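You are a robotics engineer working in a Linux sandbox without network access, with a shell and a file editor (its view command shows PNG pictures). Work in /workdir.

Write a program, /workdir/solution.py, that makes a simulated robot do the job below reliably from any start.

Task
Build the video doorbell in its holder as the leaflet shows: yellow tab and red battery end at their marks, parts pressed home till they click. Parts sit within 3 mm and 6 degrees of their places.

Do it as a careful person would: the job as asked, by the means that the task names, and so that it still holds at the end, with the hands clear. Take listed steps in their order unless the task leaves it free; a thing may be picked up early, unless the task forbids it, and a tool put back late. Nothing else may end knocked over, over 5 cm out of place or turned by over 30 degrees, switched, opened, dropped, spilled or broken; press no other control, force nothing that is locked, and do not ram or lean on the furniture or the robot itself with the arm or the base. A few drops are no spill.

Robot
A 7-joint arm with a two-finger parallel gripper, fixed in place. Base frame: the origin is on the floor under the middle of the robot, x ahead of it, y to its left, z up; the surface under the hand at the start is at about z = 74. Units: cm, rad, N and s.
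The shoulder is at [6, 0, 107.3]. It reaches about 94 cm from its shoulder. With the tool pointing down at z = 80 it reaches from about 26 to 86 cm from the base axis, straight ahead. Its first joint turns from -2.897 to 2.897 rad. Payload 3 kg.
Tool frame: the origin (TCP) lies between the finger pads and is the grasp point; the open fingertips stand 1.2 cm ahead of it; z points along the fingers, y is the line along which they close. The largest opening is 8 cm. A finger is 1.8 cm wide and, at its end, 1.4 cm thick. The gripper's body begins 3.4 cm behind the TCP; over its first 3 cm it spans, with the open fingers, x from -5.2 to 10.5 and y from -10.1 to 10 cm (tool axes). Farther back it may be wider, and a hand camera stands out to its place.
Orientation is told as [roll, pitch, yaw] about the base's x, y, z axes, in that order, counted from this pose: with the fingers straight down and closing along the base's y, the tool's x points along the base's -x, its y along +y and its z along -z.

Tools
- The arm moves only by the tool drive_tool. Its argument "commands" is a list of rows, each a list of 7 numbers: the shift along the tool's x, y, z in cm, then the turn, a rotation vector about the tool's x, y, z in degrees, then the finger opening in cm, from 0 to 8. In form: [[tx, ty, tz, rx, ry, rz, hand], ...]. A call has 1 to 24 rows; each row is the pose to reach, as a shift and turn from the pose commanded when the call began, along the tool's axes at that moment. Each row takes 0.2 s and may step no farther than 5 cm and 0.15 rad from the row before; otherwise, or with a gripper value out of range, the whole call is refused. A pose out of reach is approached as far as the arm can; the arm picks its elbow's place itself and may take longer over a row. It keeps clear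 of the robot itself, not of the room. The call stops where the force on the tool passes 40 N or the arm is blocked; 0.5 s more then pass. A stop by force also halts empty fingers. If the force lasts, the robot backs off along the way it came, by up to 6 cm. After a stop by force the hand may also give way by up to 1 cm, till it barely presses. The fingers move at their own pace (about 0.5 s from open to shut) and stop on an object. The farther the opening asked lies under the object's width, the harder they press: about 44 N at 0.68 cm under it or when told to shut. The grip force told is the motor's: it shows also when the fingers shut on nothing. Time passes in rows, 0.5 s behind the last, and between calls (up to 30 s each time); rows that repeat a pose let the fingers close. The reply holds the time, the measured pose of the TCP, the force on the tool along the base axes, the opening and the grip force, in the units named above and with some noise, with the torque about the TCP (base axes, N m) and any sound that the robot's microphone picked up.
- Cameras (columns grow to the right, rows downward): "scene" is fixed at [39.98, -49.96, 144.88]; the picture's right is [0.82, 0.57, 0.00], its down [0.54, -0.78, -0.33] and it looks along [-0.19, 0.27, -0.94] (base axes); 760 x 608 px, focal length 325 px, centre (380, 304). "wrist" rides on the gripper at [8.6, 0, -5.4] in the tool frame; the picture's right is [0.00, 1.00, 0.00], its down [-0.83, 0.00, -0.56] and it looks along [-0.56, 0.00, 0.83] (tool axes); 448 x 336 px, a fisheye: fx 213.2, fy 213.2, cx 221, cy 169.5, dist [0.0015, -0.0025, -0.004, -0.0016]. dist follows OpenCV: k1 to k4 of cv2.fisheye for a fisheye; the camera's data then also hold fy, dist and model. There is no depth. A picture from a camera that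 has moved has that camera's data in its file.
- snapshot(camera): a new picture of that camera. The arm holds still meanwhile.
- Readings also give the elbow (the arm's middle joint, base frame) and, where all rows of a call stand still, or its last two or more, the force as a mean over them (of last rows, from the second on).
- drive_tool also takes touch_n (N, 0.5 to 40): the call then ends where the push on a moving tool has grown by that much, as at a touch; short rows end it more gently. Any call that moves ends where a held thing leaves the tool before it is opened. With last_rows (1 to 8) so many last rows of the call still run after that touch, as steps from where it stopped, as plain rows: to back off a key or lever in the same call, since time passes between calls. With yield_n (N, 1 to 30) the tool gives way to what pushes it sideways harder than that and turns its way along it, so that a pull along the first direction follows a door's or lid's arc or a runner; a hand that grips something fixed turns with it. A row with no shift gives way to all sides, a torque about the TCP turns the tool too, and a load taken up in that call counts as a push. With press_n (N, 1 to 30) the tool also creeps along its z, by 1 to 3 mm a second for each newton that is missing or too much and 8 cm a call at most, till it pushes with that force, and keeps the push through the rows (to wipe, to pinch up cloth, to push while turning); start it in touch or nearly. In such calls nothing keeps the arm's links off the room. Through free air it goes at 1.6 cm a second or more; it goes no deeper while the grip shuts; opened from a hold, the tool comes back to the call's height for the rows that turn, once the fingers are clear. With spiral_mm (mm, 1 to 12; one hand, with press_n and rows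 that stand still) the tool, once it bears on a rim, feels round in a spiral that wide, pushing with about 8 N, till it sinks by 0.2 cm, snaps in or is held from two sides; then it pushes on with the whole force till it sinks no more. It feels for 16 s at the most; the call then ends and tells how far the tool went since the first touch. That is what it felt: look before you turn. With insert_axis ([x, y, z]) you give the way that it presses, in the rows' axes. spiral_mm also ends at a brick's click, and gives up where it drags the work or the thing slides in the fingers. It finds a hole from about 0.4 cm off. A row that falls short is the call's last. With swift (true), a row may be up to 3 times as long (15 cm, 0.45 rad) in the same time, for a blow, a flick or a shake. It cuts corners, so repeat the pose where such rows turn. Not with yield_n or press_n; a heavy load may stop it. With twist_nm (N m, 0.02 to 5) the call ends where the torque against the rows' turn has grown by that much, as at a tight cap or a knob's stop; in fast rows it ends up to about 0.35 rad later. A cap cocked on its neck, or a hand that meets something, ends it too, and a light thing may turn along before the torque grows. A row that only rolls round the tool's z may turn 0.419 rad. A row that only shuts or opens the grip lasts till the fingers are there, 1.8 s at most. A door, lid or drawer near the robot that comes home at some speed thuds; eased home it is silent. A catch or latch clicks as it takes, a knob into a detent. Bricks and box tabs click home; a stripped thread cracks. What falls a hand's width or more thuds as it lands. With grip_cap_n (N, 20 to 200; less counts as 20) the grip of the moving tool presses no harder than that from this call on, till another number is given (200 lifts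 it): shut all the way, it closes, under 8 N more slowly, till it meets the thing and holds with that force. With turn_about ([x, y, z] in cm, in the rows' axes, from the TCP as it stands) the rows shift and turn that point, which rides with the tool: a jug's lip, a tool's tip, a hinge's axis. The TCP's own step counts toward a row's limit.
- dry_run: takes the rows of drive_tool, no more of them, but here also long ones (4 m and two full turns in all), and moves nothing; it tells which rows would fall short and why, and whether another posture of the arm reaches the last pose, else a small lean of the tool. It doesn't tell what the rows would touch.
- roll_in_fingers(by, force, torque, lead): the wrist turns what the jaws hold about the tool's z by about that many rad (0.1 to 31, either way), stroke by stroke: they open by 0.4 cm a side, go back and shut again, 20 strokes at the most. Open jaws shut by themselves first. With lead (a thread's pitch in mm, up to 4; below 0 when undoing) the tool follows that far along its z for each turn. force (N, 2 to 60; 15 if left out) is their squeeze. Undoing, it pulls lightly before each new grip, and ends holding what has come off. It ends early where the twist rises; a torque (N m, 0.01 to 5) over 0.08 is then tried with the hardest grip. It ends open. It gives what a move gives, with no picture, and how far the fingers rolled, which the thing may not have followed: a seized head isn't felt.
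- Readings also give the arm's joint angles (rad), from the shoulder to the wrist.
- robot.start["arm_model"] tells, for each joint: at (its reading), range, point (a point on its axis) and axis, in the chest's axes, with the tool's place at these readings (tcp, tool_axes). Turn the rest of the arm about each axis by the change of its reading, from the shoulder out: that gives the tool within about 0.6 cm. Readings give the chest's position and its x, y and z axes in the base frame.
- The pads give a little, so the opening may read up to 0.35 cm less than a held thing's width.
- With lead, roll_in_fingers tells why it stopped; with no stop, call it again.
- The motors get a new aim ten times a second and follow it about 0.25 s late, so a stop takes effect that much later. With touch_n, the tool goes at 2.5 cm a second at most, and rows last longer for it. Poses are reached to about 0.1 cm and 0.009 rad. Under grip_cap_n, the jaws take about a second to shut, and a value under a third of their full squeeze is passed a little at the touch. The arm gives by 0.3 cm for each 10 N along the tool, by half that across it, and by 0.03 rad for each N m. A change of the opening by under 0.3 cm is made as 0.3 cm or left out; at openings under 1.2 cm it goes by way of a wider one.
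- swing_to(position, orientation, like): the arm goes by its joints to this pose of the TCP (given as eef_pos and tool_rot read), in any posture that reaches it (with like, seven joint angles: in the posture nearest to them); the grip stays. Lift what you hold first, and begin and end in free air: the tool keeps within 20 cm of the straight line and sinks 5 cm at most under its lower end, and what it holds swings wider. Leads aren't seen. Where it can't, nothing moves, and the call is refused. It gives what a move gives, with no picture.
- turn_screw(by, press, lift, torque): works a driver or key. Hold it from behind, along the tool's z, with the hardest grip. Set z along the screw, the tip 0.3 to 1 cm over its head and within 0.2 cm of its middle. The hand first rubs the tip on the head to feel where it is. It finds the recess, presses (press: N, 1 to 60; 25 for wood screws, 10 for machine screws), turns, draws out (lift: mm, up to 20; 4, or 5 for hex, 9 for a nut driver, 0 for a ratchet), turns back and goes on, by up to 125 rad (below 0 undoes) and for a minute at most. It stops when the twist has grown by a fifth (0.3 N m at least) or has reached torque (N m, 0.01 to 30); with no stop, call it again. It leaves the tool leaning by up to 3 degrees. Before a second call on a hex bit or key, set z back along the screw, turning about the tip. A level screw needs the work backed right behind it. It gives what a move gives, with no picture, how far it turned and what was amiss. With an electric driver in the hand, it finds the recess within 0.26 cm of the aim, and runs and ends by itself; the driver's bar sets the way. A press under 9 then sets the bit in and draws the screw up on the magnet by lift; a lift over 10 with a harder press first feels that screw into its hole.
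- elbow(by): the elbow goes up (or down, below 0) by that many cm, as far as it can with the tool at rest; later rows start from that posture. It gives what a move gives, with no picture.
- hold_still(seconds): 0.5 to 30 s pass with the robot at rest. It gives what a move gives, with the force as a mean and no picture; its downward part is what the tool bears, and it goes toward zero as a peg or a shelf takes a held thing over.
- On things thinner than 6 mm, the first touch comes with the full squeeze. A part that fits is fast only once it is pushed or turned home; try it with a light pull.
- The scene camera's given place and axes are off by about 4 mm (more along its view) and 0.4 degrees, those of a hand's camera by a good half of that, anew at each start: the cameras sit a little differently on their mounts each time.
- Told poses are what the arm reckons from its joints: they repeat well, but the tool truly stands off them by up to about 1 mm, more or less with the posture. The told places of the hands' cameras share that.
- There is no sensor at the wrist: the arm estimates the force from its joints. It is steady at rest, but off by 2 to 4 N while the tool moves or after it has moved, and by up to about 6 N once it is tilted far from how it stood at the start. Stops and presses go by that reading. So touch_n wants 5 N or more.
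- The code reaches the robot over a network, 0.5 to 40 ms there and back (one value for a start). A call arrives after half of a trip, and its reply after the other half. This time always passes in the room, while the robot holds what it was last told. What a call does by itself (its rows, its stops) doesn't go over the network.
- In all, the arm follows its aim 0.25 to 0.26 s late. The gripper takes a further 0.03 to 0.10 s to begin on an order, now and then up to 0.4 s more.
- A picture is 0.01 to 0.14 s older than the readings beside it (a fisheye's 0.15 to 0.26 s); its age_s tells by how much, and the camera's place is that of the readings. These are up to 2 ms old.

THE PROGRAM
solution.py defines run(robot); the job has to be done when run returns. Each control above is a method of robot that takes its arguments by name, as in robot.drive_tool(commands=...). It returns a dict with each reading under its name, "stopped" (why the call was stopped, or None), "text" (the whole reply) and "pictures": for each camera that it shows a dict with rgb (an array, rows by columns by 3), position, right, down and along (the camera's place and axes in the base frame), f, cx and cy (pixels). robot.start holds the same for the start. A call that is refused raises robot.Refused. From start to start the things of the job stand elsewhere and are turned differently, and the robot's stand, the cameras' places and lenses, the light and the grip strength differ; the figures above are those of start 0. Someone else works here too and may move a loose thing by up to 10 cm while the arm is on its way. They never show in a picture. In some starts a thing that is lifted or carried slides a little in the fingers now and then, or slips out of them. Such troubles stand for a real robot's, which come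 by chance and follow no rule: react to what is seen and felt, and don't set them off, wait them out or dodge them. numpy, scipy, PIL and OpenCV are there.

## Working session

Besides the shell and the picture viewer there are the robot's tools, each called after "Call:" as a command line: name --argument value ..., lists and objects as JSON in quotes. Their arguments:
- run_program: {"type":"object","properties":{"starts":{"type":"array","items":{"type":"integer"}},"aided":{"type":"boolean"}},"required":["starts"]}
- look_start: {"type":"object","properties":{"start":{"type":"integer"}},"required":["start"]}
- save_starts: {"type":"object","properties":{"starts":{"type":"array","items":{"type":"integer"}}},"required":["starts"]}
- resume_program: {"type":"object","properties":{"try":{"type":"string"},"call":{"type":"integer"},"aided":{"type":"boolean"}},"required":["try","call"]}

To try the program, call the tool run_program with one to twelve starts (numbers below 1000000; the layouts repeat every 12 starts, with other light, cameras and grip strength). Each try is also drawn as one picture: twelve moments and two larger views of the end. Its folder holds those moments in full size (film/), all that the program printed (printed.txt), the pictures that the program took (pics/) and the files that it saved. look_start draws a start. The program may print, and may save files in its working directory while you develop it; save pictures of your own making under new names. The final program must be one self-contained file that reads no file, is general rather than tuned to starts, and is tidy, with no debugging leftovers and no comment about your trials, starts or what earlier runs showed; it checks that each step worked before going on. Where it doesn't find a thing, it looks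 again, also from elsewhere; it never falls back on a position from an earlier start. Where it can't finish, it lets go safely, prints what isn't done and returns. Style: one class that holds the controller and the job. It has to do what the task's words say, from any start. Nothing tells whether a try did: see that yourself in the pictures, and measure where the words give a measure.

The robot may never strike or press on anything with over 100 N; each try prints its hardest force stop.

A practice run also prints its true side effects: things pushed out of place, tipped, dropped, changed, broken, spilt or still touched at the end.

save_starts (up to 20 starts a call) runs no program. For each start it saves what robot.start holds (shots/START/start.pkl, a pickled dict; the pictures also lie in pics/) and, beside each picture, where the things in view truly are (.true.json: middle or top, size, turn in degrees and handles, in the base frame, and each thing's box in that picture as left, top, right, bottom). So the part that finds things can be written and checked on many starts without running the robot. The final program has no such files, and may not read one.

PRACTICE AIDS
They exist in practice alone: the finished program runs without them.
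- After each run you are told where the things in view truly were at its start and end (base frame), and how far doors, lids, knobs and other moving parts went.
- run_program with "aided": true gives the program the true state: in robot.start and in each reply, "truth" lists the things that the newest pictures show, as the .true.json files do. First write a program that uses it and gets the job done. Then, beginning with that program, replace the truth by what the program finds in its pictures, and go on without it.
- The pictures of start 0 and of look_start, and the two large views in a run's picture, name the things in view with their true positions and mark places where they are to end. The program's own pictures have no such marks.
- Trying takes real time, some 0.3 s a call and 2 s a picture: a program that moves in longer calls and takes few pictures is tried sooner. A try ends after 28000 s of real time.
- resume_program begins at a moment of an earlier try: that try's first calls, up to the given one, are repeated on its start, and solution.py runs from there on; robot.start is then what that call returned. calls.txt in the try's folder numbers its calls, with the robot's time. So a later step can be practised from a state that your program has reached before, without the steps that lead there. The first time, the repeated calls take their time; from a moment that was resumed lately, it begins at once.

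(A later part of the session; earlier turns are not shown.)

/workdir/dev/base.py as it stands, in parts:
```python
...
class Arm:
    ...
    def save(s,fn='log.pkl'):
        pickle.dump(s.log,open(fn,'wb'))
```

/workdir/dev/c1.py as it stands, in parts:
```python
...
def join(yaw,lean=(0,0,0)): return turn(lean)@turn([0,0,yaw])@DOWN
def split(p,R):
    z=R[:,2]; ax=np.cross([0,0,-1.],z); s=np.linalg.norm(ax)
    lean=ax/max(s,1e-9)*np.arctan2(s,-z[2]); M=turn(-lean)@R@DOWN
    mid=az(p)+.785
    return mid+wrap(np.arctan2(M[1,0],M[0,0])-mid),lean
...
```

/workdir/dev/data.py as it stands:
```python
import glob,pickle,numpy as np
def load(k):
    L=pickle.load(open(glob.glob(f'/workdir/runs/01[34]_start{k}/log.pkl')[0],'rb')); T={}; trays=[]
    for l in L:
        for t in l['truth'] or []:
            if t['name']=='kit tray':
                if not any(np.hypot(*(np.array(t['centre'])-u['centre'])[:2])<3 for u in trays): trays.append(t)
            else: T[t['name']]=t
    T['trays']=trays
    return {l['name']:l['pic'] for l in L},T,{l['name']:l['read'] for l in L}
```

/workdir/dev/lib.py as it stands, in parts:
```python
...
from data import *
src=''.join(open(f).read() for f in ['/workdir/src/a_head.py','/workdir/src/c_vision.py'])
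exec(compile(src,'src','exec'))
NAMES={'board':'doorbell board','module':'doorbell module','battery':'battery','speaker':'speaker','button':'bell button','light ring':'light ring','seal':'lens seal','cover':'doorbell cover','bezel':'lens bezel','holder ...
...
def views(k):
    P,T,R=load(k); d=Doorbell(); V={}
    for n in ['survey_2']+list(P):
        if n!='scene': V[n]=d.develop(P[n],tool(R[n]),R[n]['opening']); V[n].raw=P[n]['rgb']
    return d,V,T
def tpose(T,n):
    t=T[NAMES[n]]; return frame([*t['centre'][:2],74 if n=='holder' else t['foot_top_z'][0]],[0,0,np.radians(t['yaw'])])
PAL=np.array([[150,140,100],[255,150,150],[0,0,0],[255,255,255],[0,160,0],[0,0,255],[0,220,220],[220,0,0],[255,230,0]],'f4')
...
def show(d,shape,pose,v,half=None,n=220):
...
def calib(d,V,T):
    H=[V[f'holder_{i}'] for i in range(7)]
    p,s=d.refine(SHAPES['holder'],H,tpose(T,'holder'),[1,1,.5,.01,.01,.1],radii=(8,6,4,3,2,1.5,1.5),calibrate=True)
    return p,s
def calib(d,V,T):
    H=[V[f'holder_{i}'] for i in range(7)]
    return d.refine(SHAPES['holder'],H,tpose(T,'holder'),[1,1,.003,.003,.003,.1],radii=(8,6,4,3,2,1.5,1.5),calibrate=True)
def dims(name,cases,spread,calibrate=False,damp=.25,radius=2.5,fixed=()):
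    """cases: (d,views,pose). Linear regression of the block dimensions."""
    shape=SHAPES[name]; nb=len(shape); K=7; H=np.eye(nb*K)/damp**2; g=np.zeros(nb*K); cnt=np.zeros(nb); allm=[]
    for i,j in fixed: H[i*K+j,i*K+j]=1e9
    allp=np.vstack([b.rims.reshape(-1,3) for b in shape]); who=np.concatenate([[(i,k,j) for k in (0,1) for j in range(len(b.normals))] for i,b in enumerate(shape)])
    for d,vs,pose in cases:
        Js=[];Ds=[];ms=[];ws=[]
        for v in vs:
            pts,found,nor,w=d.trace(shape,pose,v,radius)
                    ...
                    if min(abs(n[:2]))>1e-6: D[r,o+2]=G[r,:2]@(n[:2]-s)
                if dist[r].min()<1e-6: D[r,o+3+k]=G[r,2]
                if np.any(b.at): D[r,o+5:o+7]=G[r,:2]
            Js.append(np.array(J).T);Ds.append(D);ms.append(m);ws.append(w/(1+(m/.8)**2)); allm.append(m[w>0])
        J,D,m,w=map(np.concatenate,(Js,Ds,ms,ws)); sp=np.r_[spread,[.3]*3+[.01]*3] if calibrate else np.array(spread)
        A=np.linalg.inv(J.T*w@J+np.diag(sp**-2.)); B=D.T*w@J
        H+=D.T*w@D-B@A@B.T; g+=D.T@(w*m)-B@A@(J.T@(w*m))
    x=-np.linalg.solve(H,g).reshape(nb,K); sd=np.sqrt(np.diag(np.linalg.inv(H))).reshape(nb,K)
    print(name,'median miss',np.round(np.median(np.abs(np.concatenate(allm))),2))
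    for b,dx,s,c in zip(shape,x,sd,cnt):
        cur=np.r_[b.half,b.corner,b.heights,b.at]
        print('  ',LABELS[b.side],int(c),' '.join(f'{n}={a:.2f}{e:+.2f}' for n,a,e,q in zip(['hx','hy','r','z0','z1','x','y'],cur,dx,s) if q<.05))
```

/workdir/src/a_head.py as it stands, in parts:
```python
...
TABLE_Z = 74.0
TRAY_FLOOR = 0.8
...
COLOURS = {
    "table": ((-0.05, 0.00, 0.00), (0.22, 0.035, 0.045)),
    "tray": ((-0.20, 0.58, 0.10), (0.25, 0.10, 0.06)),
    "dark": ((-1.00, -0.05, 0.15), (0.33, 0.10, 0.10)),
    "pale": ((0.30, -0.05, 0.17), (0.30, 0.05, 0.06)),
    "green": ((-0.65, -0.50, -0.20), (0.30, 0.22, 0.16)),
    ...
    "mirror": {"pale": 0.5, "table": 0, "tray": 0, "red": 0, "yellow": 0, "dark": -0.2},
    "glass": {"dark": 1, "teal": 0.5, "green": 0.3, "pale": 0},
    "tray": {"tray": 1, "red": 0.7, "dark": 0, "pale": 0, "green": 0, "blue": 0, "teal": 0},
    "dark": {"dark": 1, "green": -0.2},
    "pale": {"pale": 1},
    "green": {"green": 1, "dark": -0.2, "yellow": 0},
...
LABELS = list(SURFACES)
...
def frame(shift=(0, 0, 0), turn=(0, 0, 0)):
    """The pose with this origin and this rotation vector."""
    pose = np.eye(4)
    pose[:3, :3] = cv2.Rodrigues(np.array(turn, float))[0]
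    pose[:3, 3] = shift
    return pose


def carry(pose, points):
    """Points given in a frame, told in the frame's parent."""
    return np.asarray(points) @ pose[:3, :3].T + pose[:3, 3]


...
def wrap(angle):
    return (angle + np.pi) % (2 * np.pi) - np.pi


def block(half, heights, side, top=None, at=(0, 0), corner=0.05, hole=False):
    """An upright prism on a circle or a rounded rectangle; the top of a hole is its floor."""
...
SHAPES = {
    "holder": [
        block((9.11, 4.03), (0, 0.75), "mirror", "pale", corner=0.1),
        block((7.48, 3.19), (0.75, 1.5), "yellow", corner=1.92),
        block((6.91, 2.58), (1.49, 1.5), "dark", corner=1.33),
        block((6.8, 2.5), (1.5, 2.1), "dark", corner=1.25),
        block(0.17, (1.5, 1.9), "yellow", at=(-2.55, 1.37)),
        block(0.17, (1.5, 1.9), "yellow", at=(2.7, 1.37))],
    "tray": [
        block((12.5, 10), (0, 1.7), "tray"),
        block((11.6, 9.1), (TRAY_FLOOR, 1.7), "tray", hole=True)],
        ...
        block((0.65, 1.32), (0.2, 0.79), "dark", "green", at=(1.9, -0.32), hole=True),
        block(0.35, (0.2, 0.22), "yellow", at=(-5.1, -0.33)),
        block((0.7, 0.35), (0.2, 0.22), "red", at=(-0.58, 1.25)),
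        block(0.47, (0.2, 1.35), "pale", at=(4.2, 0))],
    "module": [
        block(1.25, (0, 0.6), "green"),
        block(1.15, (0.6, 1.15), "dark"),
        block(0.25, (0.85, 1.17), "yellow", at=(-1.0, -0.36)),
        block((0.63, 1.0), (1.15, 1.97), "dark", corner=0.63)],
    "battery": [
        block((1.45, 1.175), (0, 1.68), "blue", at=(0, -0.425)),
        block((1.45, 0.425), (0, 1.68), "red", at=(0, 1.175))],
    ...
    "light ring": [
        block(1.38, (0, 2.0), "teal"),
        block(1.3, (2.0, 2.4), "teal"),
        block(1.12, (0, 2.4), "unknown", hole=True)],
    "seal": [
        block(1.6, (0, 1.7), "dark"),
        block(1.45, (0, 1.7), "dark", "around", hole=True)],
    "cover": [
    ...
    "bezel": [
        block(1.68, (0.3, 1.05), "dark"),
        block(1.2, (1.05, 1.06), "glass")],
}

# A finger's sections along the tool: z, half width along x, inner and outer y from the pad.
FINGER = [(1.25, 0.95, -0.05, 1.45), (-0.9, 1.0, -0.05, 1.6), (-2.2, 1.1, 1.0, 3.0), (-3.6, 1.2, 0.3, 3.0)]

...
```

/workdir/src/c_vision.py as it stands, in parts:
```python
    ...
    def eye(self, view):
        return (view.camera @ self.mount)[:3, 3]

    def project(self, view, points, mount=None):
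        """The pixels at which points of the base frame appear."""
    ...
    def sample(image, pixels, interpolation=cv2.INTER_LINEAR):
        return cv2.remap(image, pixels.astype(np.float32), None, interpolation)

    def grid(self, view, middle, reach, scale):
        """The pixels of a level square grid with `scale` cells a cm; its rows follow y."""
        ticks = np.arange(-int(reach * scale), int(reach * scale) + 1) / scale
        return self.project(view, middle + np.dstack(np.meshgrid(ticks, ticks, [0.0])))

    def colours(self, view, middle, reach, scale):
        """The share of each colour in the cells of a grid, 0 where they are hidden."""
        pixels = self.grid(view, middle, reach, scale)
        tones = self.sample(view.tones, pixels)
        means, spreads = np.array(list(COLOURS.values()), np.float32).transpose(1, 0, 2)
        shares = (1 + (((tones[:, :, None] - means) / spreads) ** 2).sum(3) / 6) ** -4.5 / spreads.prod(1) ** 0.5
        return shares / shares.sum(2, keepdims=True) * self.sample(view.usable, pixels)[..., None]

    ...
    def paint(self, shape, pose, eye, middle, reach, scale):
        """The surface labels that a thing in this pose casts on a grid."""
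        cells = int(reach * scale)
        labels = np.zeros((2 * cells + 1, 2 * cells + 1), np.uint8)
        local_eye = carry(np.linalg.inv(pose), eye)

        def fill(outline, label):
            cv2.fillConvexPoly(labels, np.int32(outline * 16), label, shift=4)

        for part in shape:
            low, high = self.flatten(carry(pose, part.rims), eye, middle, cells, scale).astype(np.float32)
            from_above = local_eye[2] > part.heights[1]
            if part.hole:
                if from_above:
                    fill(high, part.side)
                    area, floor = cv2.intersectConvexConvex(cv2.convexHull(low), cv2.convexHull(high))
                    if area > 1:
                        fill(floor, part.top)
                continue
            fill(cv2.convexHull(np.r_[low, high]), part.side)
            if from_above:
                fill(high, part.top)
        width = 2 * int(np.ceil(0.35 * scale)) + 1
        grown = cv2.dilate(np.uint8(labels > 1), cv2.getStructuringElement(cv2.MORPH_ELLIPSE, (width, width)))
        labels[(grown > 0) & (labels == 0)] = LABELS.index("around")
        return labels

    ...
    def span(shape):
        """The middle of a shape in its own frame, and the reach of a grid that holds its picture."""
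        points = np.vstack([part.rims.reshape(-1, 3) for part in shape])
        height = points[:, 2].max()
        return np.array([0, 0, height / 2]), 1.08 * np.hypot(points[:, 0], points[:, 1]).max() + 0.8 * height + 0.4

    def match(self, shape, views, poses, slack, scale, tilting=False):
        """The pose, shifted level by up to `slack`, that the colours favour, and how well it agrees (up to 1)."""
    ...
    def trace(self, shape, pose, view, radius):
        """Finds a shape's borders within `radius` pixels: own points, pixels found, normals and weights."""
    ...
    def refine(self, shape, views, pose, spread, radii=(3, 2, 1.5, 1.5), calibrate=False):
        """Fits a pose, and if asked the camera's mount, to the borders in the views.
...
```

View /workdir/v/a.png

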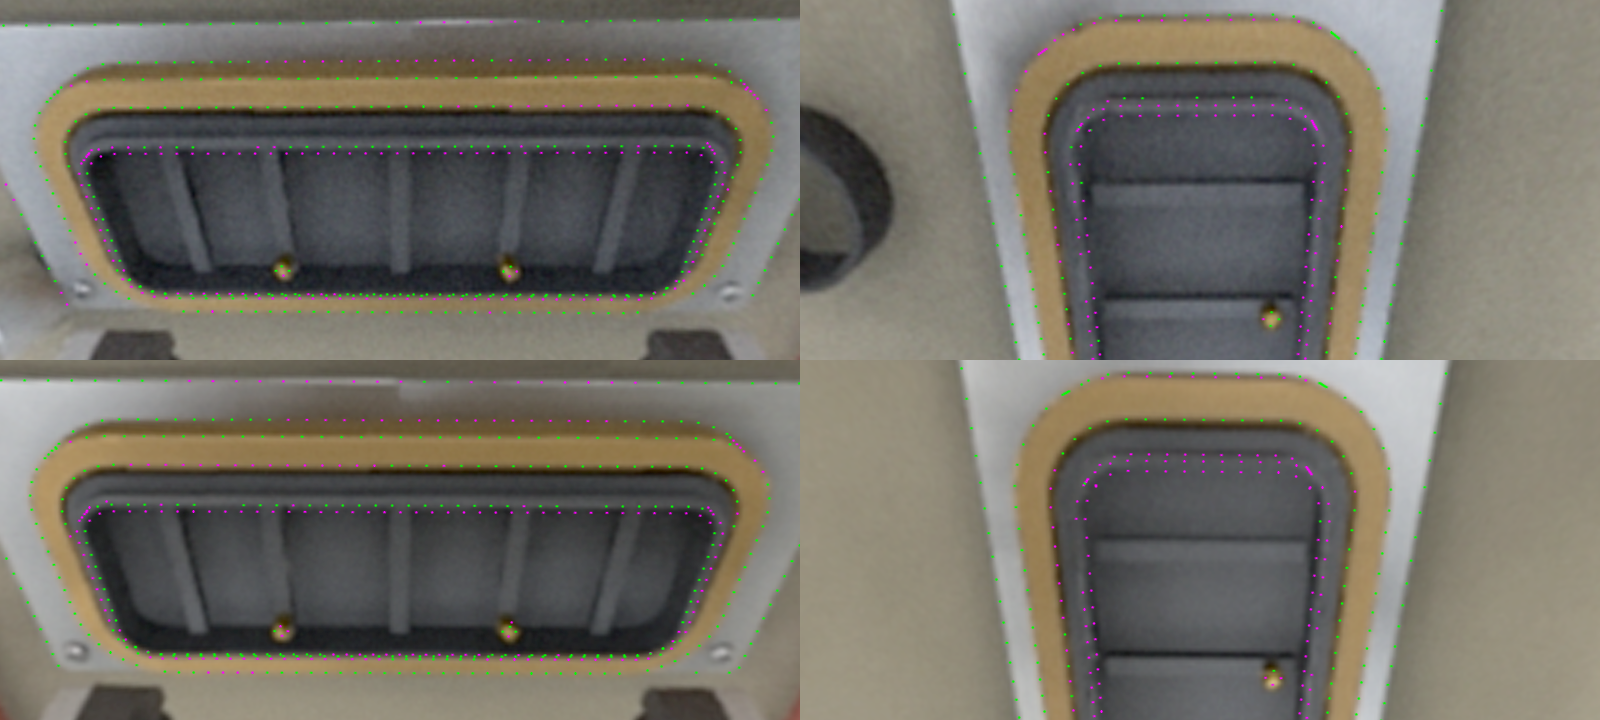

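```bash
cd /workdir/dev; cat > t1.py <<'E'
from lib import *
SHAPES['holder'][:]=[
        block((9.09, 4.01), (0, 0.75), "unknown", "pale", corner=0.2),
        block((7.53, 3.24), (0.8, 1.5), "unknown","yellow", corner=1.98),
        block((6.93, 2.64), (1.49, 1.5), "glass", corner=1.38),
        block(0.15, (1.94, 1.95), "yellow", at=(-2.49, 1.4)),
        block(0.15, (1.94, 1.95), "yellow", at=(2.7, 1.4))]
C=[]
for k in range(12,24):
    d,V,T=views(k)
    p,s=calib(d,V,T); e=np.linalg.inv(tpose(T,'holder'))@p
    H=[V[f'holder_{i}'] for i in range(7)]; sh=[];mm=[]
    for v in H:
        pts,found,nor,w=d.trace(SHAPES['holder'],p,v,2); m=((d.project(v,carry(p,pts))-found)*nor).sum(1); mm.append(np.median(np.abs(m[w>0])))
        q,_=d.refine(SHAPES['holder'],[v],p,[1,1,.001,.001,.001,.1],radii=(2,1.5)); e1=np.linalg.inv(p)@q; sh.append([e1[0,3],e1[1,3],e1[1,0]*6])
    print(k,round(s,2),np.round(mm,2),(np.array(sh).T*100).astype(int).tolist())
    C.append((d,H,p))
dims('holder',C,[1,1,.003,.003,.003,.1],True,fixed=[(1,4)],radius=2)
E
python t1.py
```

```text
12 0.93 [0.24 0.18 0.24 0.35 0.27 0.21 0.34] [[0, 1, 0, 0, 0, -1, 0], [0, 0, 0, 0, 0, 0, 0], [0, 0, 0, 0, 0, 0, 0]]
13 0.96 [0.2  0.15 0.24 0.28 0.31 0.14 0.32] [[0, 0, 1, 0, -1, 0, 2], [0, 0, 0, 0, 0, 0, 0], [0, 0, 0, 0, 0, 0, 0]]
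14 0.93 [0.24 0.14 0.26 0.35 0.26 0.19 0.39] [[0, 0, 0, 0, 0, 0, 0], [0, 0, 0, 0, 0, 0, 1], [0, 0, 0, 1, 0, 0, 0]]
15 0.94 [0.27 0.19 0.25 0.42 0.27 0.2  0.24] [[0, -2, 0, 0, 0, 0, 0], [0, -1, 1, -1, 0, 0, 0], [0, 0, 0, 0, -1, 0, 0]]
16 0.9 [0.41 0.15 0.27 0.32 0.4  0.17 0.31] [[9, 0, -1, 1, -1, -1, 0], [-1, 0, 0, 0, -2, 0, 2], [0, 0, 0, 0, 0, 0, 0]]
17 0.94 [0.26 0.19 0.3  0.35 0.37 0.25 0.29] [[0, 1, 0, 0, -3, 2, -1], [0, 0, 0, -1, 0, 0, 0], [0, 0, 0, 0, 0, 0, 0]]
18 0.9 [0.3  0.22 0.27 0.36 0.33 0.22 0.23] [[-1, -1, 1, 0, 0, 0, 1], [0, 0, 0, -1, 0, 0, -1], [0, 0, 0, 0, 0, 0, 0]]
19 0.93 [0.33 0.16 0.22 0.45 0.32 0.19 0.27] [[-1, 0, 0, 0, 0, 0, 1], [-1, 0, 0, 0, 0, 0, 0], [0, 0, 0, 0, 0, 0, 0]]
20 0.95 [0.24 0.15 0.25 0.26 0.28 0.19 0.18] [[0, 0, -1, 0, 0, 0, 1], [0, 0, 0, 0, 0, 0, 0], [0, 0, 0, 0, 0, 0, 0]]
21 0.93 [0.31 0.2  0.23 0.36 0.32 0.21 0.35] [[3, -1, 0, 0, -1, -1, 1], [0, 0, 0, 0, 0, 0, 2], [0, 0, 0, 0, 0, 0, -1]]
22 0.94 [0.32 0.15 0.27 0.28 0.31 0.22 0.28] [[0, 0, 0, -1, -1, 1, 0], [-1, 1, 1, 0, 0, 1, 0], [0, 0, 0, 0, 0, 0, 0]]
23 0.92 [0.23 0.13 0.25 0.47 0.3  0.2  0.31] [[0, 0, 0, 0, -1, 2, 1], [0, 0, 2, -3, 1, 0, 0], [0, 0, 0, 1, 0, 0, 0]]
holder median miss 0.25
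   unknown 9631 hx=9.09+0.01 hy=4.01+0.00 z1=0.75-0.01
   unknown 11244 hx=7.53+0.02 hy=3.24+0.01 r=1.98+0.01 z0=0.80+0.00 z1=1.50-0.00
   glass 9232 hx=6.93+0.01 hy=2.64+0.01 r=1.38+0.02 z1=1.50+0.06
   yellow 334 hx=0.15-0.01 z1=1.95+0.01 x=-2.49+0.01 y=1.40-0.00
   yellow 334 hx=0.15-0.01 z1=1.95+0.02 x=2.70+0.01 y=1.40+0.00
```

```bash
cd /workdir/src; python - <<'E'
s=open('a_head.py').read()
a=s.index('    "holder": ['); b=s.index('    "tray": [\n')
s=s[:a]+'''    "holder": [
        block((9.1, 4.01), (0, 0.75), "unknown", "pale", corner=0.2),
        block((7.54, 3.25), (0.8, 1.5), "unknown", "yellow", corner=1.99),
        block((6.94, 2.65), (1.5, 1.55), "glass", corner=1.4),
        block(0.15, (1.95, 1.96), "yellow", at=(-2.5, 1.4)),
        block(0.15, (1.95, 1.96), "yellow", at=(2.7, 1.4))],
'''+s[b:]
s=s.replace('''
# A finger's''','''# The colour by which a thing is spotted, and the turn after which it looks the same (0 if round).
LOOKS = {
    "holder": ("yellow", np.pi), "tray": ("tray", np.pi), "board": ("green", 2 * np.pi),
    "module": ("dark", 2 * np.pi), "battery": ("blue", 2 * np.pi), "speaker": ("dark", np.pi),
    "button": ("pale", 0), "light ring": ("teal", 0), "seal": ("dark", 0),
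    "cover": ("pale", 2 * np.pi), "bezel": ("dark", 0),
}

# A finger's''')
open('a_head.py','w').write(s)
s=open('c_vision.py').read()
s+='''
    # ------------------------------------------------------------------ finding things

    def sharpness(self, view, points):
        """How well a view shows these places of the table: best from close by and from straight above."""
        rays = self.eye(view) - points
        return rays[..., 2] ** 4 / (rays ** 2).sum(-1) ** 3

    def mosaic(self, views, middle, reach, scale=3):
        """The colours around a place, each cell mainly from the view that shows it best."""
        middle = np.array([middle[0], middle[1], TABLE_Z + 1.5])
        ticks = np.arange(-int(reach * scale), int(reach * scale) + 1) / scale
        places = middle + np.dstack(np.meshgrid(ticks, ticks, [0.0]))
        total = sum(self.colours(view, middle, reach, scale) * self.sharpness(view, places)[..., None] ** 3
                    for view in views)
        shares = np.float32(total / np.maximum(total.sum(2, keepdims=True), 1e-30))
        return Record(views=views, places=places, scale=scale, shares=dict(zip(COLOURS, shares.transpose(2, 0, 1))))

    def spots(self, name, mosaic):
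        """The places where a thing's colour gathers, the likeliest first."""
        size = np.prod(SHAPES[name][0].half) ** 0.5 * mosaic.scale
        share = mosaic.shares[LOOKS[name][0]]
        gathered = cv2.GaussianBlur(share, (0, 0), 0.8 * size)
        ground = cv2.GaussianBlur(mosaic.shares["table"] + mosaic.shares["tray"], (0, 0), 1.3 * size + 3)
        peaks = (gathered == cv2.dilate(gathered, np.ones((5, 5)))) & (gathered > 0.04) & (ground > 0.2)
        return mosaic.places[peaks][np.argsort(-(gathered * ground)[peaks])]

    def best_views(self, views, place, count):
        """The views that show a place best."""
        patch = place + np.dstack(np.meshgrid([-1.5, 0, 1.5], [-1.5, 0, 1.5], [0.0]))
        worth = [self.sharpness(view, place) * self.sample(view.usable, self.project(view, patch)).mean() ** 4
                 for view in views]
        return [views[k] for k in np.argsort(worth)[::-1][:count] if worth[k] >= 0.1 * max(worth)]

    def recognise(self, name, views, place, postures=(np.eye(4),), tilting=False):
        """The best match of a thing near a place, in one of these postures on the table or in a tray."""
        shape, period = SHAPES[name], LOOKS[name][1]
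        core, reach = self.span(shape)
        corners = np.vstack([part.rims.reshape(-1, 3) for part in shape]) - core
        poses = []
        for posture in postures:
            full = period if posture[2, 2] ** 2 > 0.9 else 2 * np.pi
            height = -carry(posture, corners)[:, 2].min()
            poses += [frame((place[0], place[1], TABLE_Z + level + height), (0, 0, yaw)) @ posture @ frame(-core)
                      for level in ((0, TRAY_FLOOR) if reach < 6 else (0.4 * (reach < 11),))
                      for yaw in np.linspace(0, full, max(1, int(full * reach)), endpoint=False)]
        return self.match(shape, views, poses, 0.5 + 0.35 * reach, min(10, 36 / reach), tilting)
'''
open('c_vision.py','w').write(s)
E
cd ../dev; cat > t2.py <<'E'
from lib import *
PARTS=list(NAMES)[:-1]
for k in map(int,sys.argv[1:]):
    d,V,T=views(k); hp,_=calib(d,V,T); t=time.time()
    S=[V[f'survey_{i}'] for i in range(10)]; M=d.mosaic(S,hp[:3,3],55); print(k,'mosaic',round(time.time()-t,1))
    for n in PARTS:
        t=time.time(); sp=d.spots(n,M); c=np.array(T[NAMES[n]]['centre']); dist=np.hypot(*(sp-c)[:,:2].T); R=[]
        for p in sp[:10]:
            m=d.recognise(n,d.best_views(S,p,2),p); q=carry(m.pose,d.span(SHAPES[n])[0]); e=np.hypot(*(q-c)[:2])
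            who=min(PARTS+['holder'],key=lambda o:np.hypot(*(q-T[NAMES[o]]['centre'])[:2])); 
            R.append((m.agreement,'*' if e<1 else who[:3] if np.hypot(*(q-T[NAMES[who]]['centre'])[:2])<(3 if who not in('cover','board','holder') else 8) else '?'))
        R.sort(reverse=True)
        print(f'  {n:10s} n={len(sp)} rank={dist.argmin()} d={dist.min():.1f}',' '.join(f'{w}{a:.2f}' for a,w in R[:4]),f'{time.time()-t:.1f}s')
E
python t2.py 12 16 21
```

```text
12 mosaic 0.5
  board      n=1 rank=0 d=1.1 *0.27 0.4s
  module     n=31 rank=2 d=0.5 *0.27 sea0.17 bez0.15 ?-0.46 1.9s
  battery    n=2 rank=0 d=0.6 *0.28 lig-0.42 0.4s
  speaker    n=54 rank=4 d=0.3 *-0.17 ?-0.52 mod-0.56 sea-0.60 0.8s
  button     n=31 rank=0 d=0.2 ?0.54 ?0.45 ?0.44 *0.41 0.1s
  light ring n=10 rank=0 d=0.2 *-0.16 ?-0.25 ?-0.43 ?-0.65 0.2s
  seal       n=26 rank=0 d=0.2 *0.21 bez-0.08 ?-0.67 ?-0.75 0.1s
  cover      n=6 rank=0 d=0.6 *0.69 ?0.04 ?-0.15 sea-0.39 1.7s
  bezel      n=25 rank=1 d=0.6 *1.22 sea1.10 hol0.75 mod-0.03 0.1s
16 mosaic 0.4
  board      n=2 rank=0 d=1.0 boa0.25 ?-0.56 0.8s
  module     n=27 rank=1 d=0.4 *0.49 ?0.17 sea0.13 hol0.08 1.9s
  battery    n=2 rank=0 d=0.4 *0.35 lig-0.50 0.4s
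  speaker    n=44 rank=3 d=0.2 *0.23 ?-0.00 bez-0.59 sea-0.64 0.8s
  button     n=23 rank=0 d=0.2 ?0.87 ?0.79 *0.71 ?0.45 0.1s
  light ring n=7 rank=0 d=0.7 *0.20 bez-1.09 ?-1.12 ?-1.12 0.1s
  seal       n=23 rank=0 d=0.3 *-0.01 hol-0.41 mod-0.46 ?-0.47 0.1s
  cover      n=5 rank=0 d=0.7 *0.69 ?-0.02 hol-0.53 ?-0.56 1.4s
  bezel      n=22 rank=2 d=0.3 sea1.19 *0.85 ?0.76 ?0.66 0.1s
21 mosaic 0.5
  board      n=1 rank=0 d=1.4 *0.30 0.4s
  module     n=28 rank=2 d=0.4 *0.41 ?0.30 sea0.21 bez-0.03 1.7s
  battery    n=3 rank=0 d=0.2 *0.45 lig-0.48 ?-0.66 0.6s
  speaker    n=58 rank=4 d=0.4 ?-0.01 *-0.19 ?-0.57 sea-0.61 0.8s
  button     n=19 rank=5 d=3.0 ?0.71 ?0.54 ?0.45 ?0.43 0.1s
  light ring n=5 rank=0 d=0.6 *0.29 mod-1.00 bez-1.02 boa-1.34 0.1s
  seal       n=25 rank=0 d=0.3 *-0.04 ?-0.31 bez-0.33 ?-0.65 0.1s
  cover      n=5 rank=0 d=0.1 *0.80 ?0.24 ?0.23 ?-0.25 1.2s
  bezel      n=25 rank=1 d=0.3 sea1.25 *1.21 ?0.90 hol0.40 0.1s
```

```bash
cd /workdir/dev; python - <<'E'
s=open('../src/a_head.py').read()
g='''    "glass": {"dark": 1, "teal": 0.5, "green": 0.3, "pale": 0},\n'''
s=s.replace(g,'').replace('''    "pale": {"pale": 1},''',g+'''    "pale": {"pale": 1},''')
open('../src/a_head.py','w').write(s)
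E
cat > t3.py <<'E'
from lib import *
PARTS=list(NAMES)[:-1]; out={}
for k in range(12,24):
    d,V,T=views(k); hp,_=calib(d,V,T); out[k]={'mount':d.mount,'holder':hp}; line=[]
    for n in PARTS:
        t=T[NAMES[n]]; vs=[V[f'{NAMES[n]}_{i}'] for i in (0,1)]; sh=SHAPES[n]; core=d.span(sh)[0]
        m=d.recognise(n,vs,np.array(t['centre']),tilting=True)
        p,s=d.refine(sh,vs,m.pose,[.5,.5,.5,.15,.15,.15],radii=(4,3,2,1.5,1.5)); out[k][n]=p
        c=carry(p,core); tilt=np.degrees(np.arccos(p[2,2])); yaw=np.degrees(wrap(np.arctan2(p[1,0],p[0,0])-np.radians(t['yaw']))) if LOOKS[n][1] else 0
        if n=='speaker': yaw=(yaw+90)%180-90
        out[k][n+'_e']=[m.agreement,s,np.hypot(*(c-t['centre'])[:2]),c[2]-t['centre'][2] if t['tilt'] else p[2,3]-t['foot_top_z'][0],tilt-t['tilt'],yaw]
pickle.dump(out,open('fits.pkl','wb'))
for n in PARTS:
    E=np.array([out[k][n+'_e'] for k in out]); print(n)
    for nm,r,f in zip(['agr','sup','xy','z','tilt','yaw'],E.T,[2,2,2,2,0,0]):
        if r.any(): print('  %-4s'%nm,' '.join(f'{x:5.{f}f}' for x in r))
E
time python t3.py
```

```text
board
  agr   0.45  0.45  0.36  0.48  0.56  0.55  0.52  0.34  0.51  0.39  0.28  0.44
  sup   0.62  0.63  0.60  0.60  0.57  0.65  0.57  0.63  0.62  0.65  0.59  0.64
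  xy    0.17  0.16  0.11  0.15  0.19  0.09  0.26  0.21  0.13  0.15  0.19  0.21
  z    -0.17 -0.31 -0.12 -0.20 -0.10 -0.20 -0.18 -0.16 -0.14 -0.24 -0.27 -0.16
  tilt     1     2     2     0     2     1    -2     1    -1    -0    -0     0
  yaw     -1     0     0    -1    -0    -0    -0    -0    -1    -0     0     0
module
  agr   0.33  0.45  0.55  0.53  0.58  0.54  0.38  0.56  0.54  0.49  0.59  0.61
  sup   0.61  0.59  0.69  0.61  0.58  0.60  0.75  0.62  0.56  0.59  0.76  0.72
  xy    0.14  0.05  0.08  0.14  0.18  0.10  0.15  0.15  0.13  0.09  0.15  0.26
  z    -0.01 -0.08 -0.08 -0.07 -0.09 -0.06 -0.07 -0.01 -0.05 -0.11  0.09  0.09
  tilt     4     2     3     5     3     3     3     1     5     5     2     2
  yaw     -8    -6    -7   -12    -9     1     2   173    -1   -20    -0    -4
battery
  agr   0.46  0.40  0.41  0.37  0.56  0.58  0.63  0.61  0.59  0.61  0.54  0.54
  sup   0.75  0.76  0.69  0.55  0.77  0.64  0.73  0.86  0.54  0.44  0.79  0.49
  xy    0.08  0.08  0.13  0.20  0.24  0.12  0.12  0.16  0.30  0.26  0.25  0.21
  z    -0.11 -0.16 -0.21  0.01 -0.13 -0.13 -0.05 -0.13  0.54  1.01 -0.07  0.52
  tilt     2     1     1     4     3     5     7     2    26    36     3    26
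  yaw     -1    -0     0    -1    -0     2     2     1    -5    11     0    -2
speaker
  agr   0.10  0.17  0.42  0.30  0.44  0.51  0.44  0.41  0.49  0.08 -0.19  0.47
  sup   0.79  0.73  0.93  0.64  0.85  0.88  0.84  0.78  0.90  0.70  0.92  0.83
  xy    0.22  0.27  0.13  0.12  0.33  0.18  0.14  0.05  0.20  0.53  0.19  0.35
  z    -0.10 -0.10 -0.06 -0.11 -0.05 -0.08 -0.03 -0.19 -0.09  0.07 -0.03 -0.04
  tilt    12    12     2     5     9     4     3     5     5    22     7     7
  yaw      2    -2     0     3     1     2     1     0     1    -1     1     0
button
  agr   0.63  0.81  0.73  0.81  0.79  0.77  0.72  0.77  0.79  0.43  0.66  0.69
  sup   0.73  0.69  0.75  0.88  0.90  0.73  0.77  0.78  0.84  0.74  0.74  0.82
  xy    1.09  0.12  0.03  0.24  0.21  0.19  0.12  0.08  0.17  0.14  0.22  0.21
  z    -0.19 -0.11 -0.03 -0.06 -0.11 -0.13 -0.16 -0.17 -0.07 -0.28 -0.10 -0.03
  tilt    24     7     8     4     3     8     6     1     6   -11     1     5
light ring
  agr   0.07  0.44  0.42  0.02  0.50  0.38  0.44  0.05  0.47  0.47  0.51  0.18
  sup   0.72  0.65  0.66  0.73  0.59  0.55  0.60  0.74  0.68  0.59  0.65  0.62
  xy    0.08  0.15  0.06  0.16  0.19  0.13  0.15  0.05  0.16  0.22  0.17  0.28
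  z    -0.06 -0.05 -0.05  0.03 -0.03 -0.03  0.04  0.03 -0.03 -0.02 -0.05  0.08
  tilt     1     2     3     1     3     2     2     1     1     2     2     5
seal
  agr   0.70  0.13  0.64  0.70  0.63  0.59  0.62  0.71  0.68  0.70  0.70  0.66
  sup   0.61  0.92  0.59  0.59  0.75  0.70  0.74  0.76  0.62  0.73  0.65  0.55
  xy    0.15  0.07  0.16  0.23  0.14  0.17  0.05  0.13  0.18  0.09  0.23  0.25
  z    -0.06 -0.15 -0.21 -0.06 -0.22 -0.18 -0.09 -0.11 -0.08 -0.10 -0.04  0.00
  tilt    13     2    13    12     5     8     6     7    12     5    10    19
cover
  agr   0.79  0.81  0.78  0.82  0.81  0.78  0.79  0.76  0.76  0.75  0.81  0.73
  sup   0.98  0.98  0.93  0.86  0.96  0.95  0.86  0.89  0.92  0.93  0.98  0.89
  xy    0.07  0.07  0.11  0.26  0.16  0.15  0.08  0.19  0.19  0.16  0.11  0.22
  z    -0.10 -0.09 -0.10 -0.09 -0.05 -0.09 -0.09 -0.10 -0.19 -0.15 -0.05 -0.01
  tilt     0     1     1     1     0     1     0     0     0     1     1     1
  yaw     -0    -0    -1    -0    -1     0    -0    -0     0    -1    -0     0
bezel
  agr   0.66  0.49  0.63  0.66  0.59  0.54  0.65  0.70  0.64  0.68  0.51  0.66
  sup   0.78  0.71  0.80  0.84  0.63  0.79  0.81  0.72  0.77  0.69  0.71  0.77
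  xy    0.13  0.11  0.13  0.13  0.19  0.08  0.11  0.16  0.15  0.16  0.07  0.17
  z    -0.01 -0.07 -0.01 -0.03 -0.12 -0.06 -0.11 -0.09 -0.02 -0.10  0.02 -0.02
  tilt     5     4     3     4     7     4     7     2     4     4     5     4
real	0m55.136s
user	0m54.476s
sys	0m0.788s
```

```bash
cd /workdir/dev; python - <<'E'
s=open('../src/c_vision.py').read()
s=s.replace('''        for part in shape:
            low, high''','''        for part in sorted(shape, key=lambda b: (-abs(local_eye[2] - b.heights[0]), -np.hypot(*(local_eye[:2] - b.at)))):
            low, high''')
open('../src/c_vision.py','w').write(s)
s=open('../src/a_head.py').read()
s=s.replace('(0, 0.75), "unknown"','(0, 0.83), "unknown"').replace('(0.8, 1.5), "unknown"','(0.88, 1.58), "unknown"').replace('(1.5, 1.55), "glass"','(1.58, 1.63), "glass"').replace('(1.95, 1.96)','(2.03, 2.04)')
s=s.replace('(0.2, 0.22)','(0.21, 0.22)').replace('(0.85, 1.17), "yellow"','(1.14, 1.16), "yellow"')
open('../src/a_head.py','w').write(s)
E
cat > t4.py <<'E'
from lib import *
F=pickle.load(open('fits.pkl','rb')); ims={}; big=[]
names=sys.argv[1].split(',')
for k in map(int,sys.argv[2:]):
    d,V,T=views(k); calib(d,V,T)
    for n in names:
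        vs=[V[f'{NAMES[n]}_{i}'] for i in (0,1)]; t=T[NAMES[n]]
        p=tpose(T,n) if not t['tilt'] else F[k][n]
        if not t['tilt']: p[:2,3]=F[k][n][:2,3] if F[k][n+'_e'][2]<.3 and F[k][n+'_e'][4]<5 else p[:2,3]
        p,s=d.refine(SHAPES[n],vs,p,[.5,.5,.003,.002,.002,.03],radii=(4,3,2,1.5,1.5))
        ims.setdefault(n,[]).extend(show(d,SHAPES[n],p,v,7 if n in('board','cover') else 2.3,600 if n in('board','cover') else 220) for v in vs[:1 if n in('board','cover') else 2])
save('../v/a.png',grid(sum(ims.values(),[]),len(ims[n])))
E
python t4.py "module,battery,speaker,button,light ring,seal,bezel" 13 16 18 19
```

```text
(no output)
```

View /workdir/v/a.png

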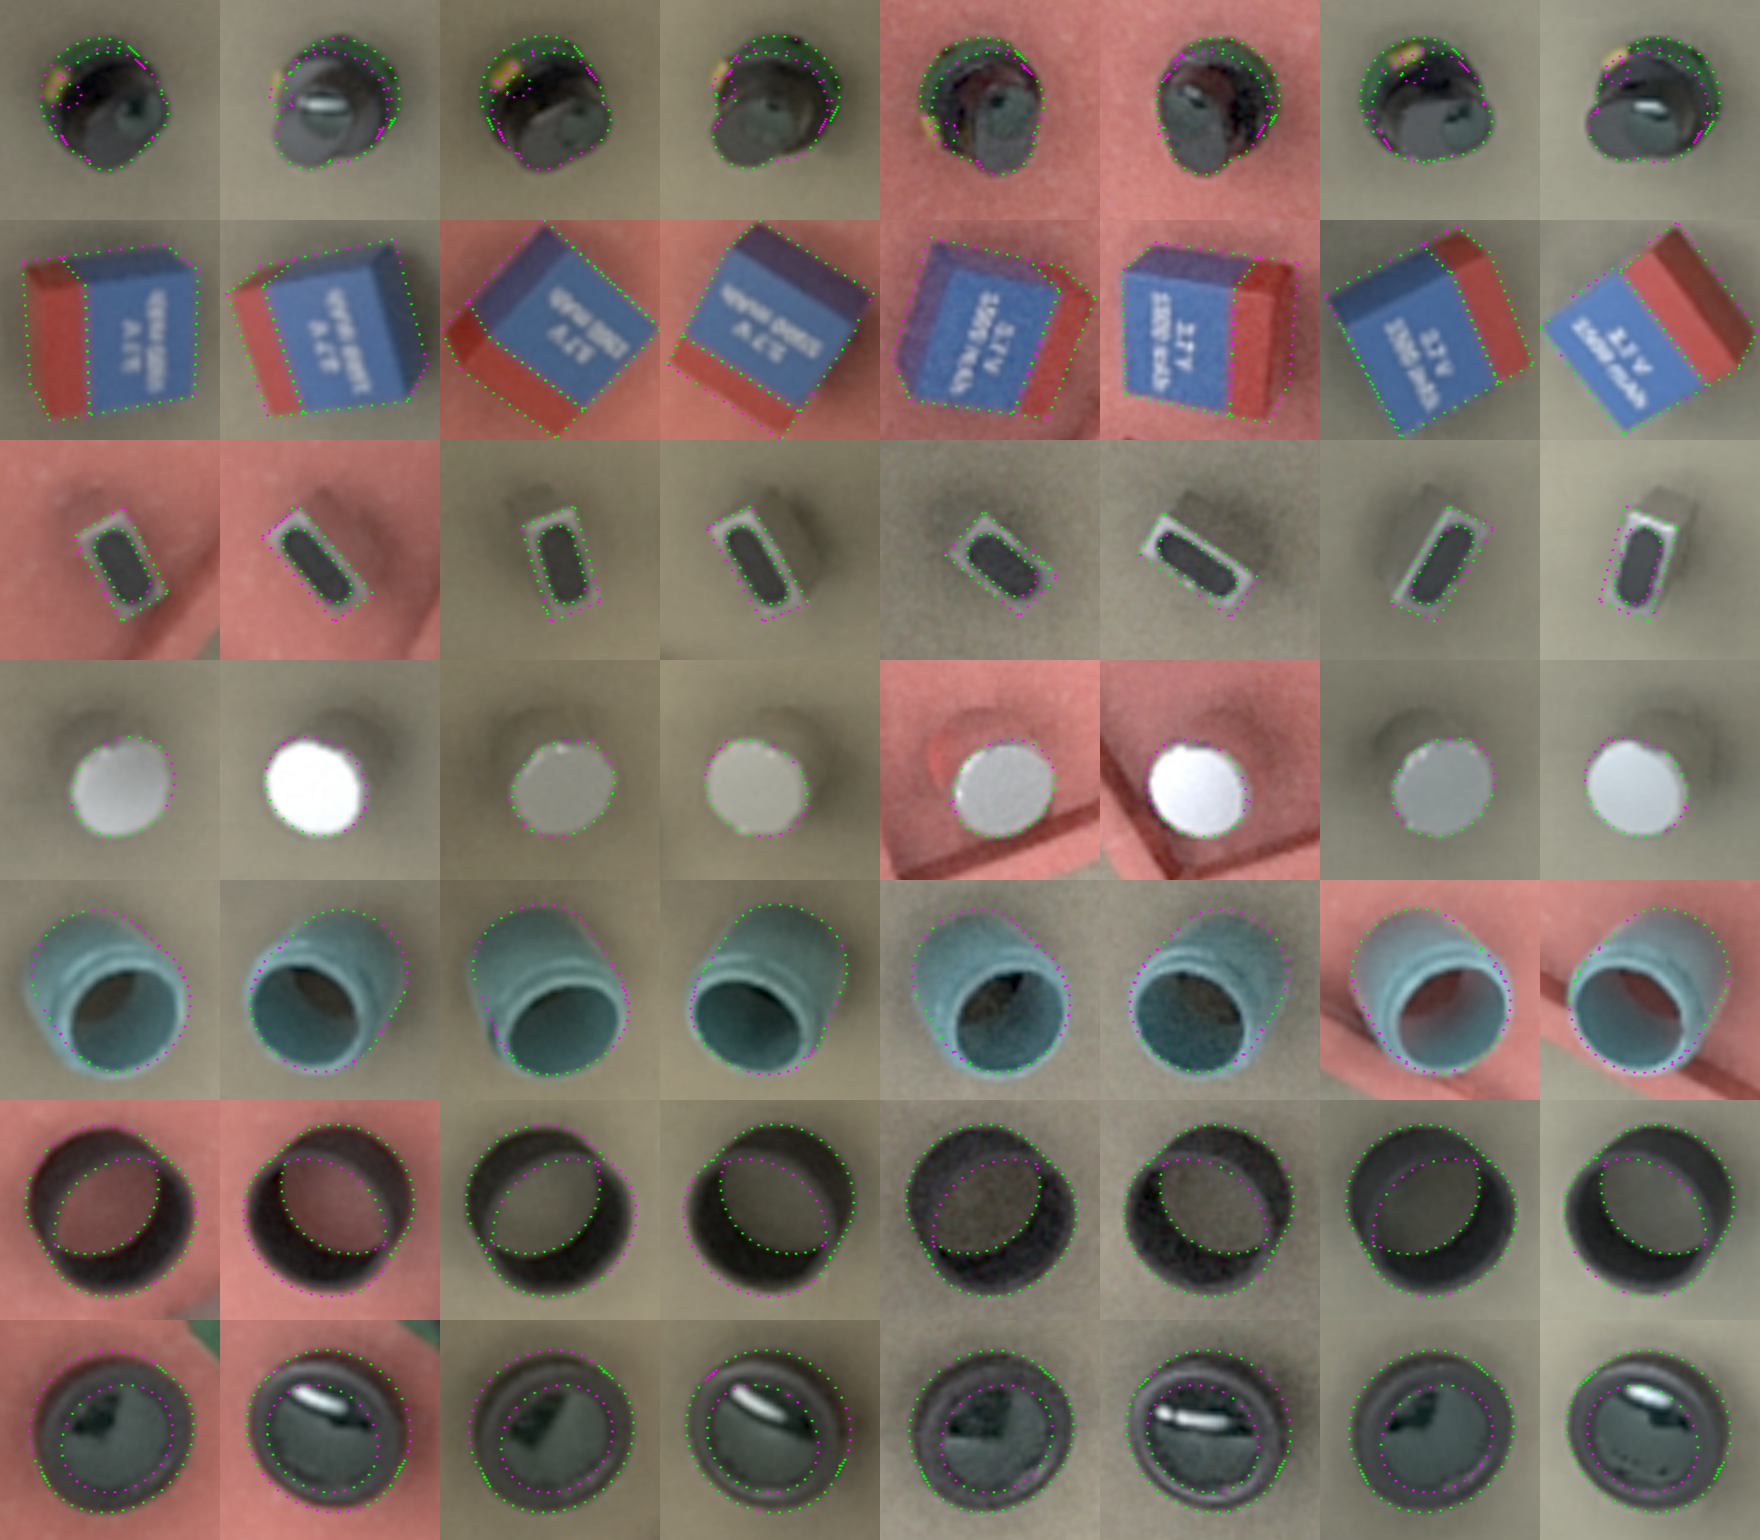

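```bash
cd /workdir/dev; python - <<'E'
s=open('lib.py').read()
a=s.index("    print(name,'median miss'")
s=s[:a]+'''    if not quiet: print(name,'median miss',np.round(np.median(np.abs(np.concatenate(allm))),2))
    for i,(b,dx,s,c) in enumerate(zip(list(shape),x,sd,cnt)):
        cur=np.r_[b.half,b.corner,b.heights,b.at]; new=cur+np.clip(dx*gain,-.1,.1)*(s<.08)
        if np.ptp(b.heights)<.06: new[3]=new[4]-np.ptp(b.heights)
        circ=b.half[0]==b.half[1]==b.corner
        shape[i]=block(new[0] if circ else tuple(new[:2]),tuple(new[3:5]),LABELS[b.side],LABELS[b.top],at=tuple(new[5:]),corner=max(.02,min(new[2],*new[:2])) if b.corner>.06 else .05,hole=b.hole)
        if not quiet: print('  ',LABELS[b.side],int(c),' '.join(f'{n}={a:.2f}{e:+.2f}' for n,a,e,q in zip(['hx','hy','r','z0','z1','x','y'],cur,dx,s) if q<.08))
'''
s=s.replace('fixed=()):','fixed=(),quiet=False,gain=1.3):')
open('lib.py','w').write(s)
s=open('../src/a_head.py').read()
a=s.index('    "module": [\n'); b=s.index('    "battery": [\n')
s=s[:a]+'''    "module": [
        block(1.25, (0, 0.6), "green"),
        block(1.15, (0.6, 1.15), "dark"),
        block(0.22, (0.59, 0.85), "yellow", at=(-1.05, -0.38)),
        block((0.63, 1.0), (1.15, 1.97), "dark", corner=0.63, at=(0, 0.01))],
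'''+s[b:]
s=s.replace('''        block(1.38, (0, 2.0), "teal"),
        block(1.3, (2.0, 2.4), "teal"),''','''        block(1.38, (0, 1.8), "teal"),
        block(1.47, (1.8, 2.0), "teal"),
        block(1.3, (2.0, 2.4), "teal"),''').replace('block(1.12, (0, 2.4), "unknown", hole=True)','block(1.12, (2.39, 2.4), "unknown")')
s=s.replace('block(1.45, (0, 1.7), "dark", "around"','block(1.36, (0, 1.7), "dark", "around"')
s=s.replace('''        block(1.68, (0.3, 1.05), "dark"),
        block(1.2, (1.05, 1.06), "glass")]''','''        block(1.68, (0.3, 1.05), "dark", "glass")]''')
open('../src/a_head.py','w').write(s)
E
cat > t5.py <<'E'
from lib import *
F=pickle.load(open('fits.pkl','rb')); names=sys.argv[1].split(','); C={n:[] for n in names}
for k in range(12,24):
    d,V,T=views(k); calib(d,V,T)
    for n in names:
        t=T[NAMES[n]]
        if t['tilt']: continue
        vs=[V[f'{NAMES[n]}_{i}'] for i in (0,1)]; C[n].append([d,vs,tpose(T,n),t['foot_top_z'][0]])
    del V
ims=[]
for n in names:
    sp=[.5,.5,.04,.003,.003,.03 if LOOKS[n][1] else 1e-4]
    for it in range(6):
        for c in C[n]: c[2][2,3]=c[3]; c[2]=c[0].refine(SHAPES[n],c[1],c[2],sp[:2]+[.003]+sp[3:],radii=(4,3,2,1.5) if it==0 else (2,1.5))[0]
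        dims(n,[c[:3] for c in C[n]],sp,quiet=it<5,radius=2,damp=.1)
    big=n in('board','cover')
    ims+=[show(c[0],SHAPES[n],c[2],v,7 if big else 2.3,600 if big else 220) for c in C[n][:3 if big else 4] for v in c[1][:1 if big else 2]]
save('../v/a.png',grid(ims,3 if big else 8))
E
python t5.py "module,battery,speaker,button,light ring,seal,bezel"; cp ../v/a.png ../v/b.png; python t5.py board,cover
```

```text
module median miss 0.36
   green 677 hx=1.27-0.00 z0=0.09-0.00 z1=0.97+0.00
   dark 524 hx=1.25+0.00 z1=0.91+0.00
   yellow 35 hx=0.32-0.01 z1=0.86-0.03 x=-1.02-0.01 y=-0.44-0.01
   dark 332 hx=0.71-0.00 hy=1.08+0.00 r=0.71+0.02 z1=1.92+0.00 x=0.00-0.00 y=-0.01-0.00
battery median miss 0.28
   blue 1015 hx=1.43-0.00 hy=1.16+0.00 z0=0.14+0.00 z1=1.67+0.00 x=0.00-0.00 y=-0.41+0.00
   red 754 hx=1.42-0.00 hy=0.42+0.00 z0=0.14-0.00 z1=1.66+0.00 x=-0.01-0.00 y=1.17+0.00
speaker median miss 0.3
   mirror 750 hx=0.54+0.00 hy=1.11-0.00 z1=1.56+0.00
   dark 528 hx=0.38-0.00 hy=0.92+0.00 r=0.38+0.00 z1=1.66-0.00
button median miss 0.35
   mirror 618 hx=1.02-0.00 z1=1.89+0.00
light ring median miss 0.3
   teal 857 hx=1.46-0.00 z0=0.14-0.00 z1=1.66-0.01
   teal 438 hx=1.47-0.00 z0=1.68-0.01 z1=1.89-0.01
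   teal 493 hx=1.11+0.00 z1=2.48+0.00
   unknown 517 hx=1.12-0.00 z1=2.48+0.00
seal median miss 0.3
   dark 1398 hx=1.59-0.00 z0=0.04-0.01 z1=1.61+0.01
   dark 788 hx=1.33+0.01 z0=0.20-0.01 z1=1.20-0.05
bezel median miss 0.28
   dark 1698 hx=1.66-0.00 z0=0.40-0.00 z1=1.08+0.00
board median miss 0.35
   green 1159 hx=6.09+0.00 hy=1.91+0.00 r=0.74+0.00 z1=0.19-0.00
   dark 634 hx=1.59+0.00 z0=0.27+0.01 z1=0.59-0.00 x=-4.17+0.00 y=0.01-0.00
   dark 0 
   dark 252 hx=1.60-0.01 hy=1.78+0.00 z1=0.61-0.01 x=-0.60-0.01 y=-0.04-0.00
   dark 533 hx=1.51+0.00 hy=1.66+0.00 z0=0.17+0.00 z1=0.56+0.01 x=-0.62+0.00 y=-0.02+0.00
   dark 486 hx=0.89+0.02 hy=1.47+0.00 z1=0.36-0.02 x=1.74-0.00 y=-0.42+0.01
   dark 126 hx=0.59+0.01 hy=1.28+0.02 z1=0.69-0.02 x=1.85+0.01 y=-0.36-0.00
   yellow 0 
   red 353 hx=0.81+0.00 hy=0.44-0.00 z1=0.25-0.00 x=-0.60-0.00 y=1.31-0.00
   pale 302 hx=0.45-0.00 z0=0.27+0.00 z1=1.32+0.00 x=4.18-0.00 y=-0.02-0.00
cover median miss 0.24
   mirror 2632 hx=6.79-0.00 hy=2.49-0.00 r=1.20-0.00 z1=2.39-0.00
   dark 1248 hx=1.92-0.00 z1=2.43-0.00 x=-4.20-0.00 y=-0.00+0.00
   unknown 0 
   unknown 864 hx=1.36+0.00 z1=2.35-0.00 x=4.20-0.00 y=-0.00-0.00
```

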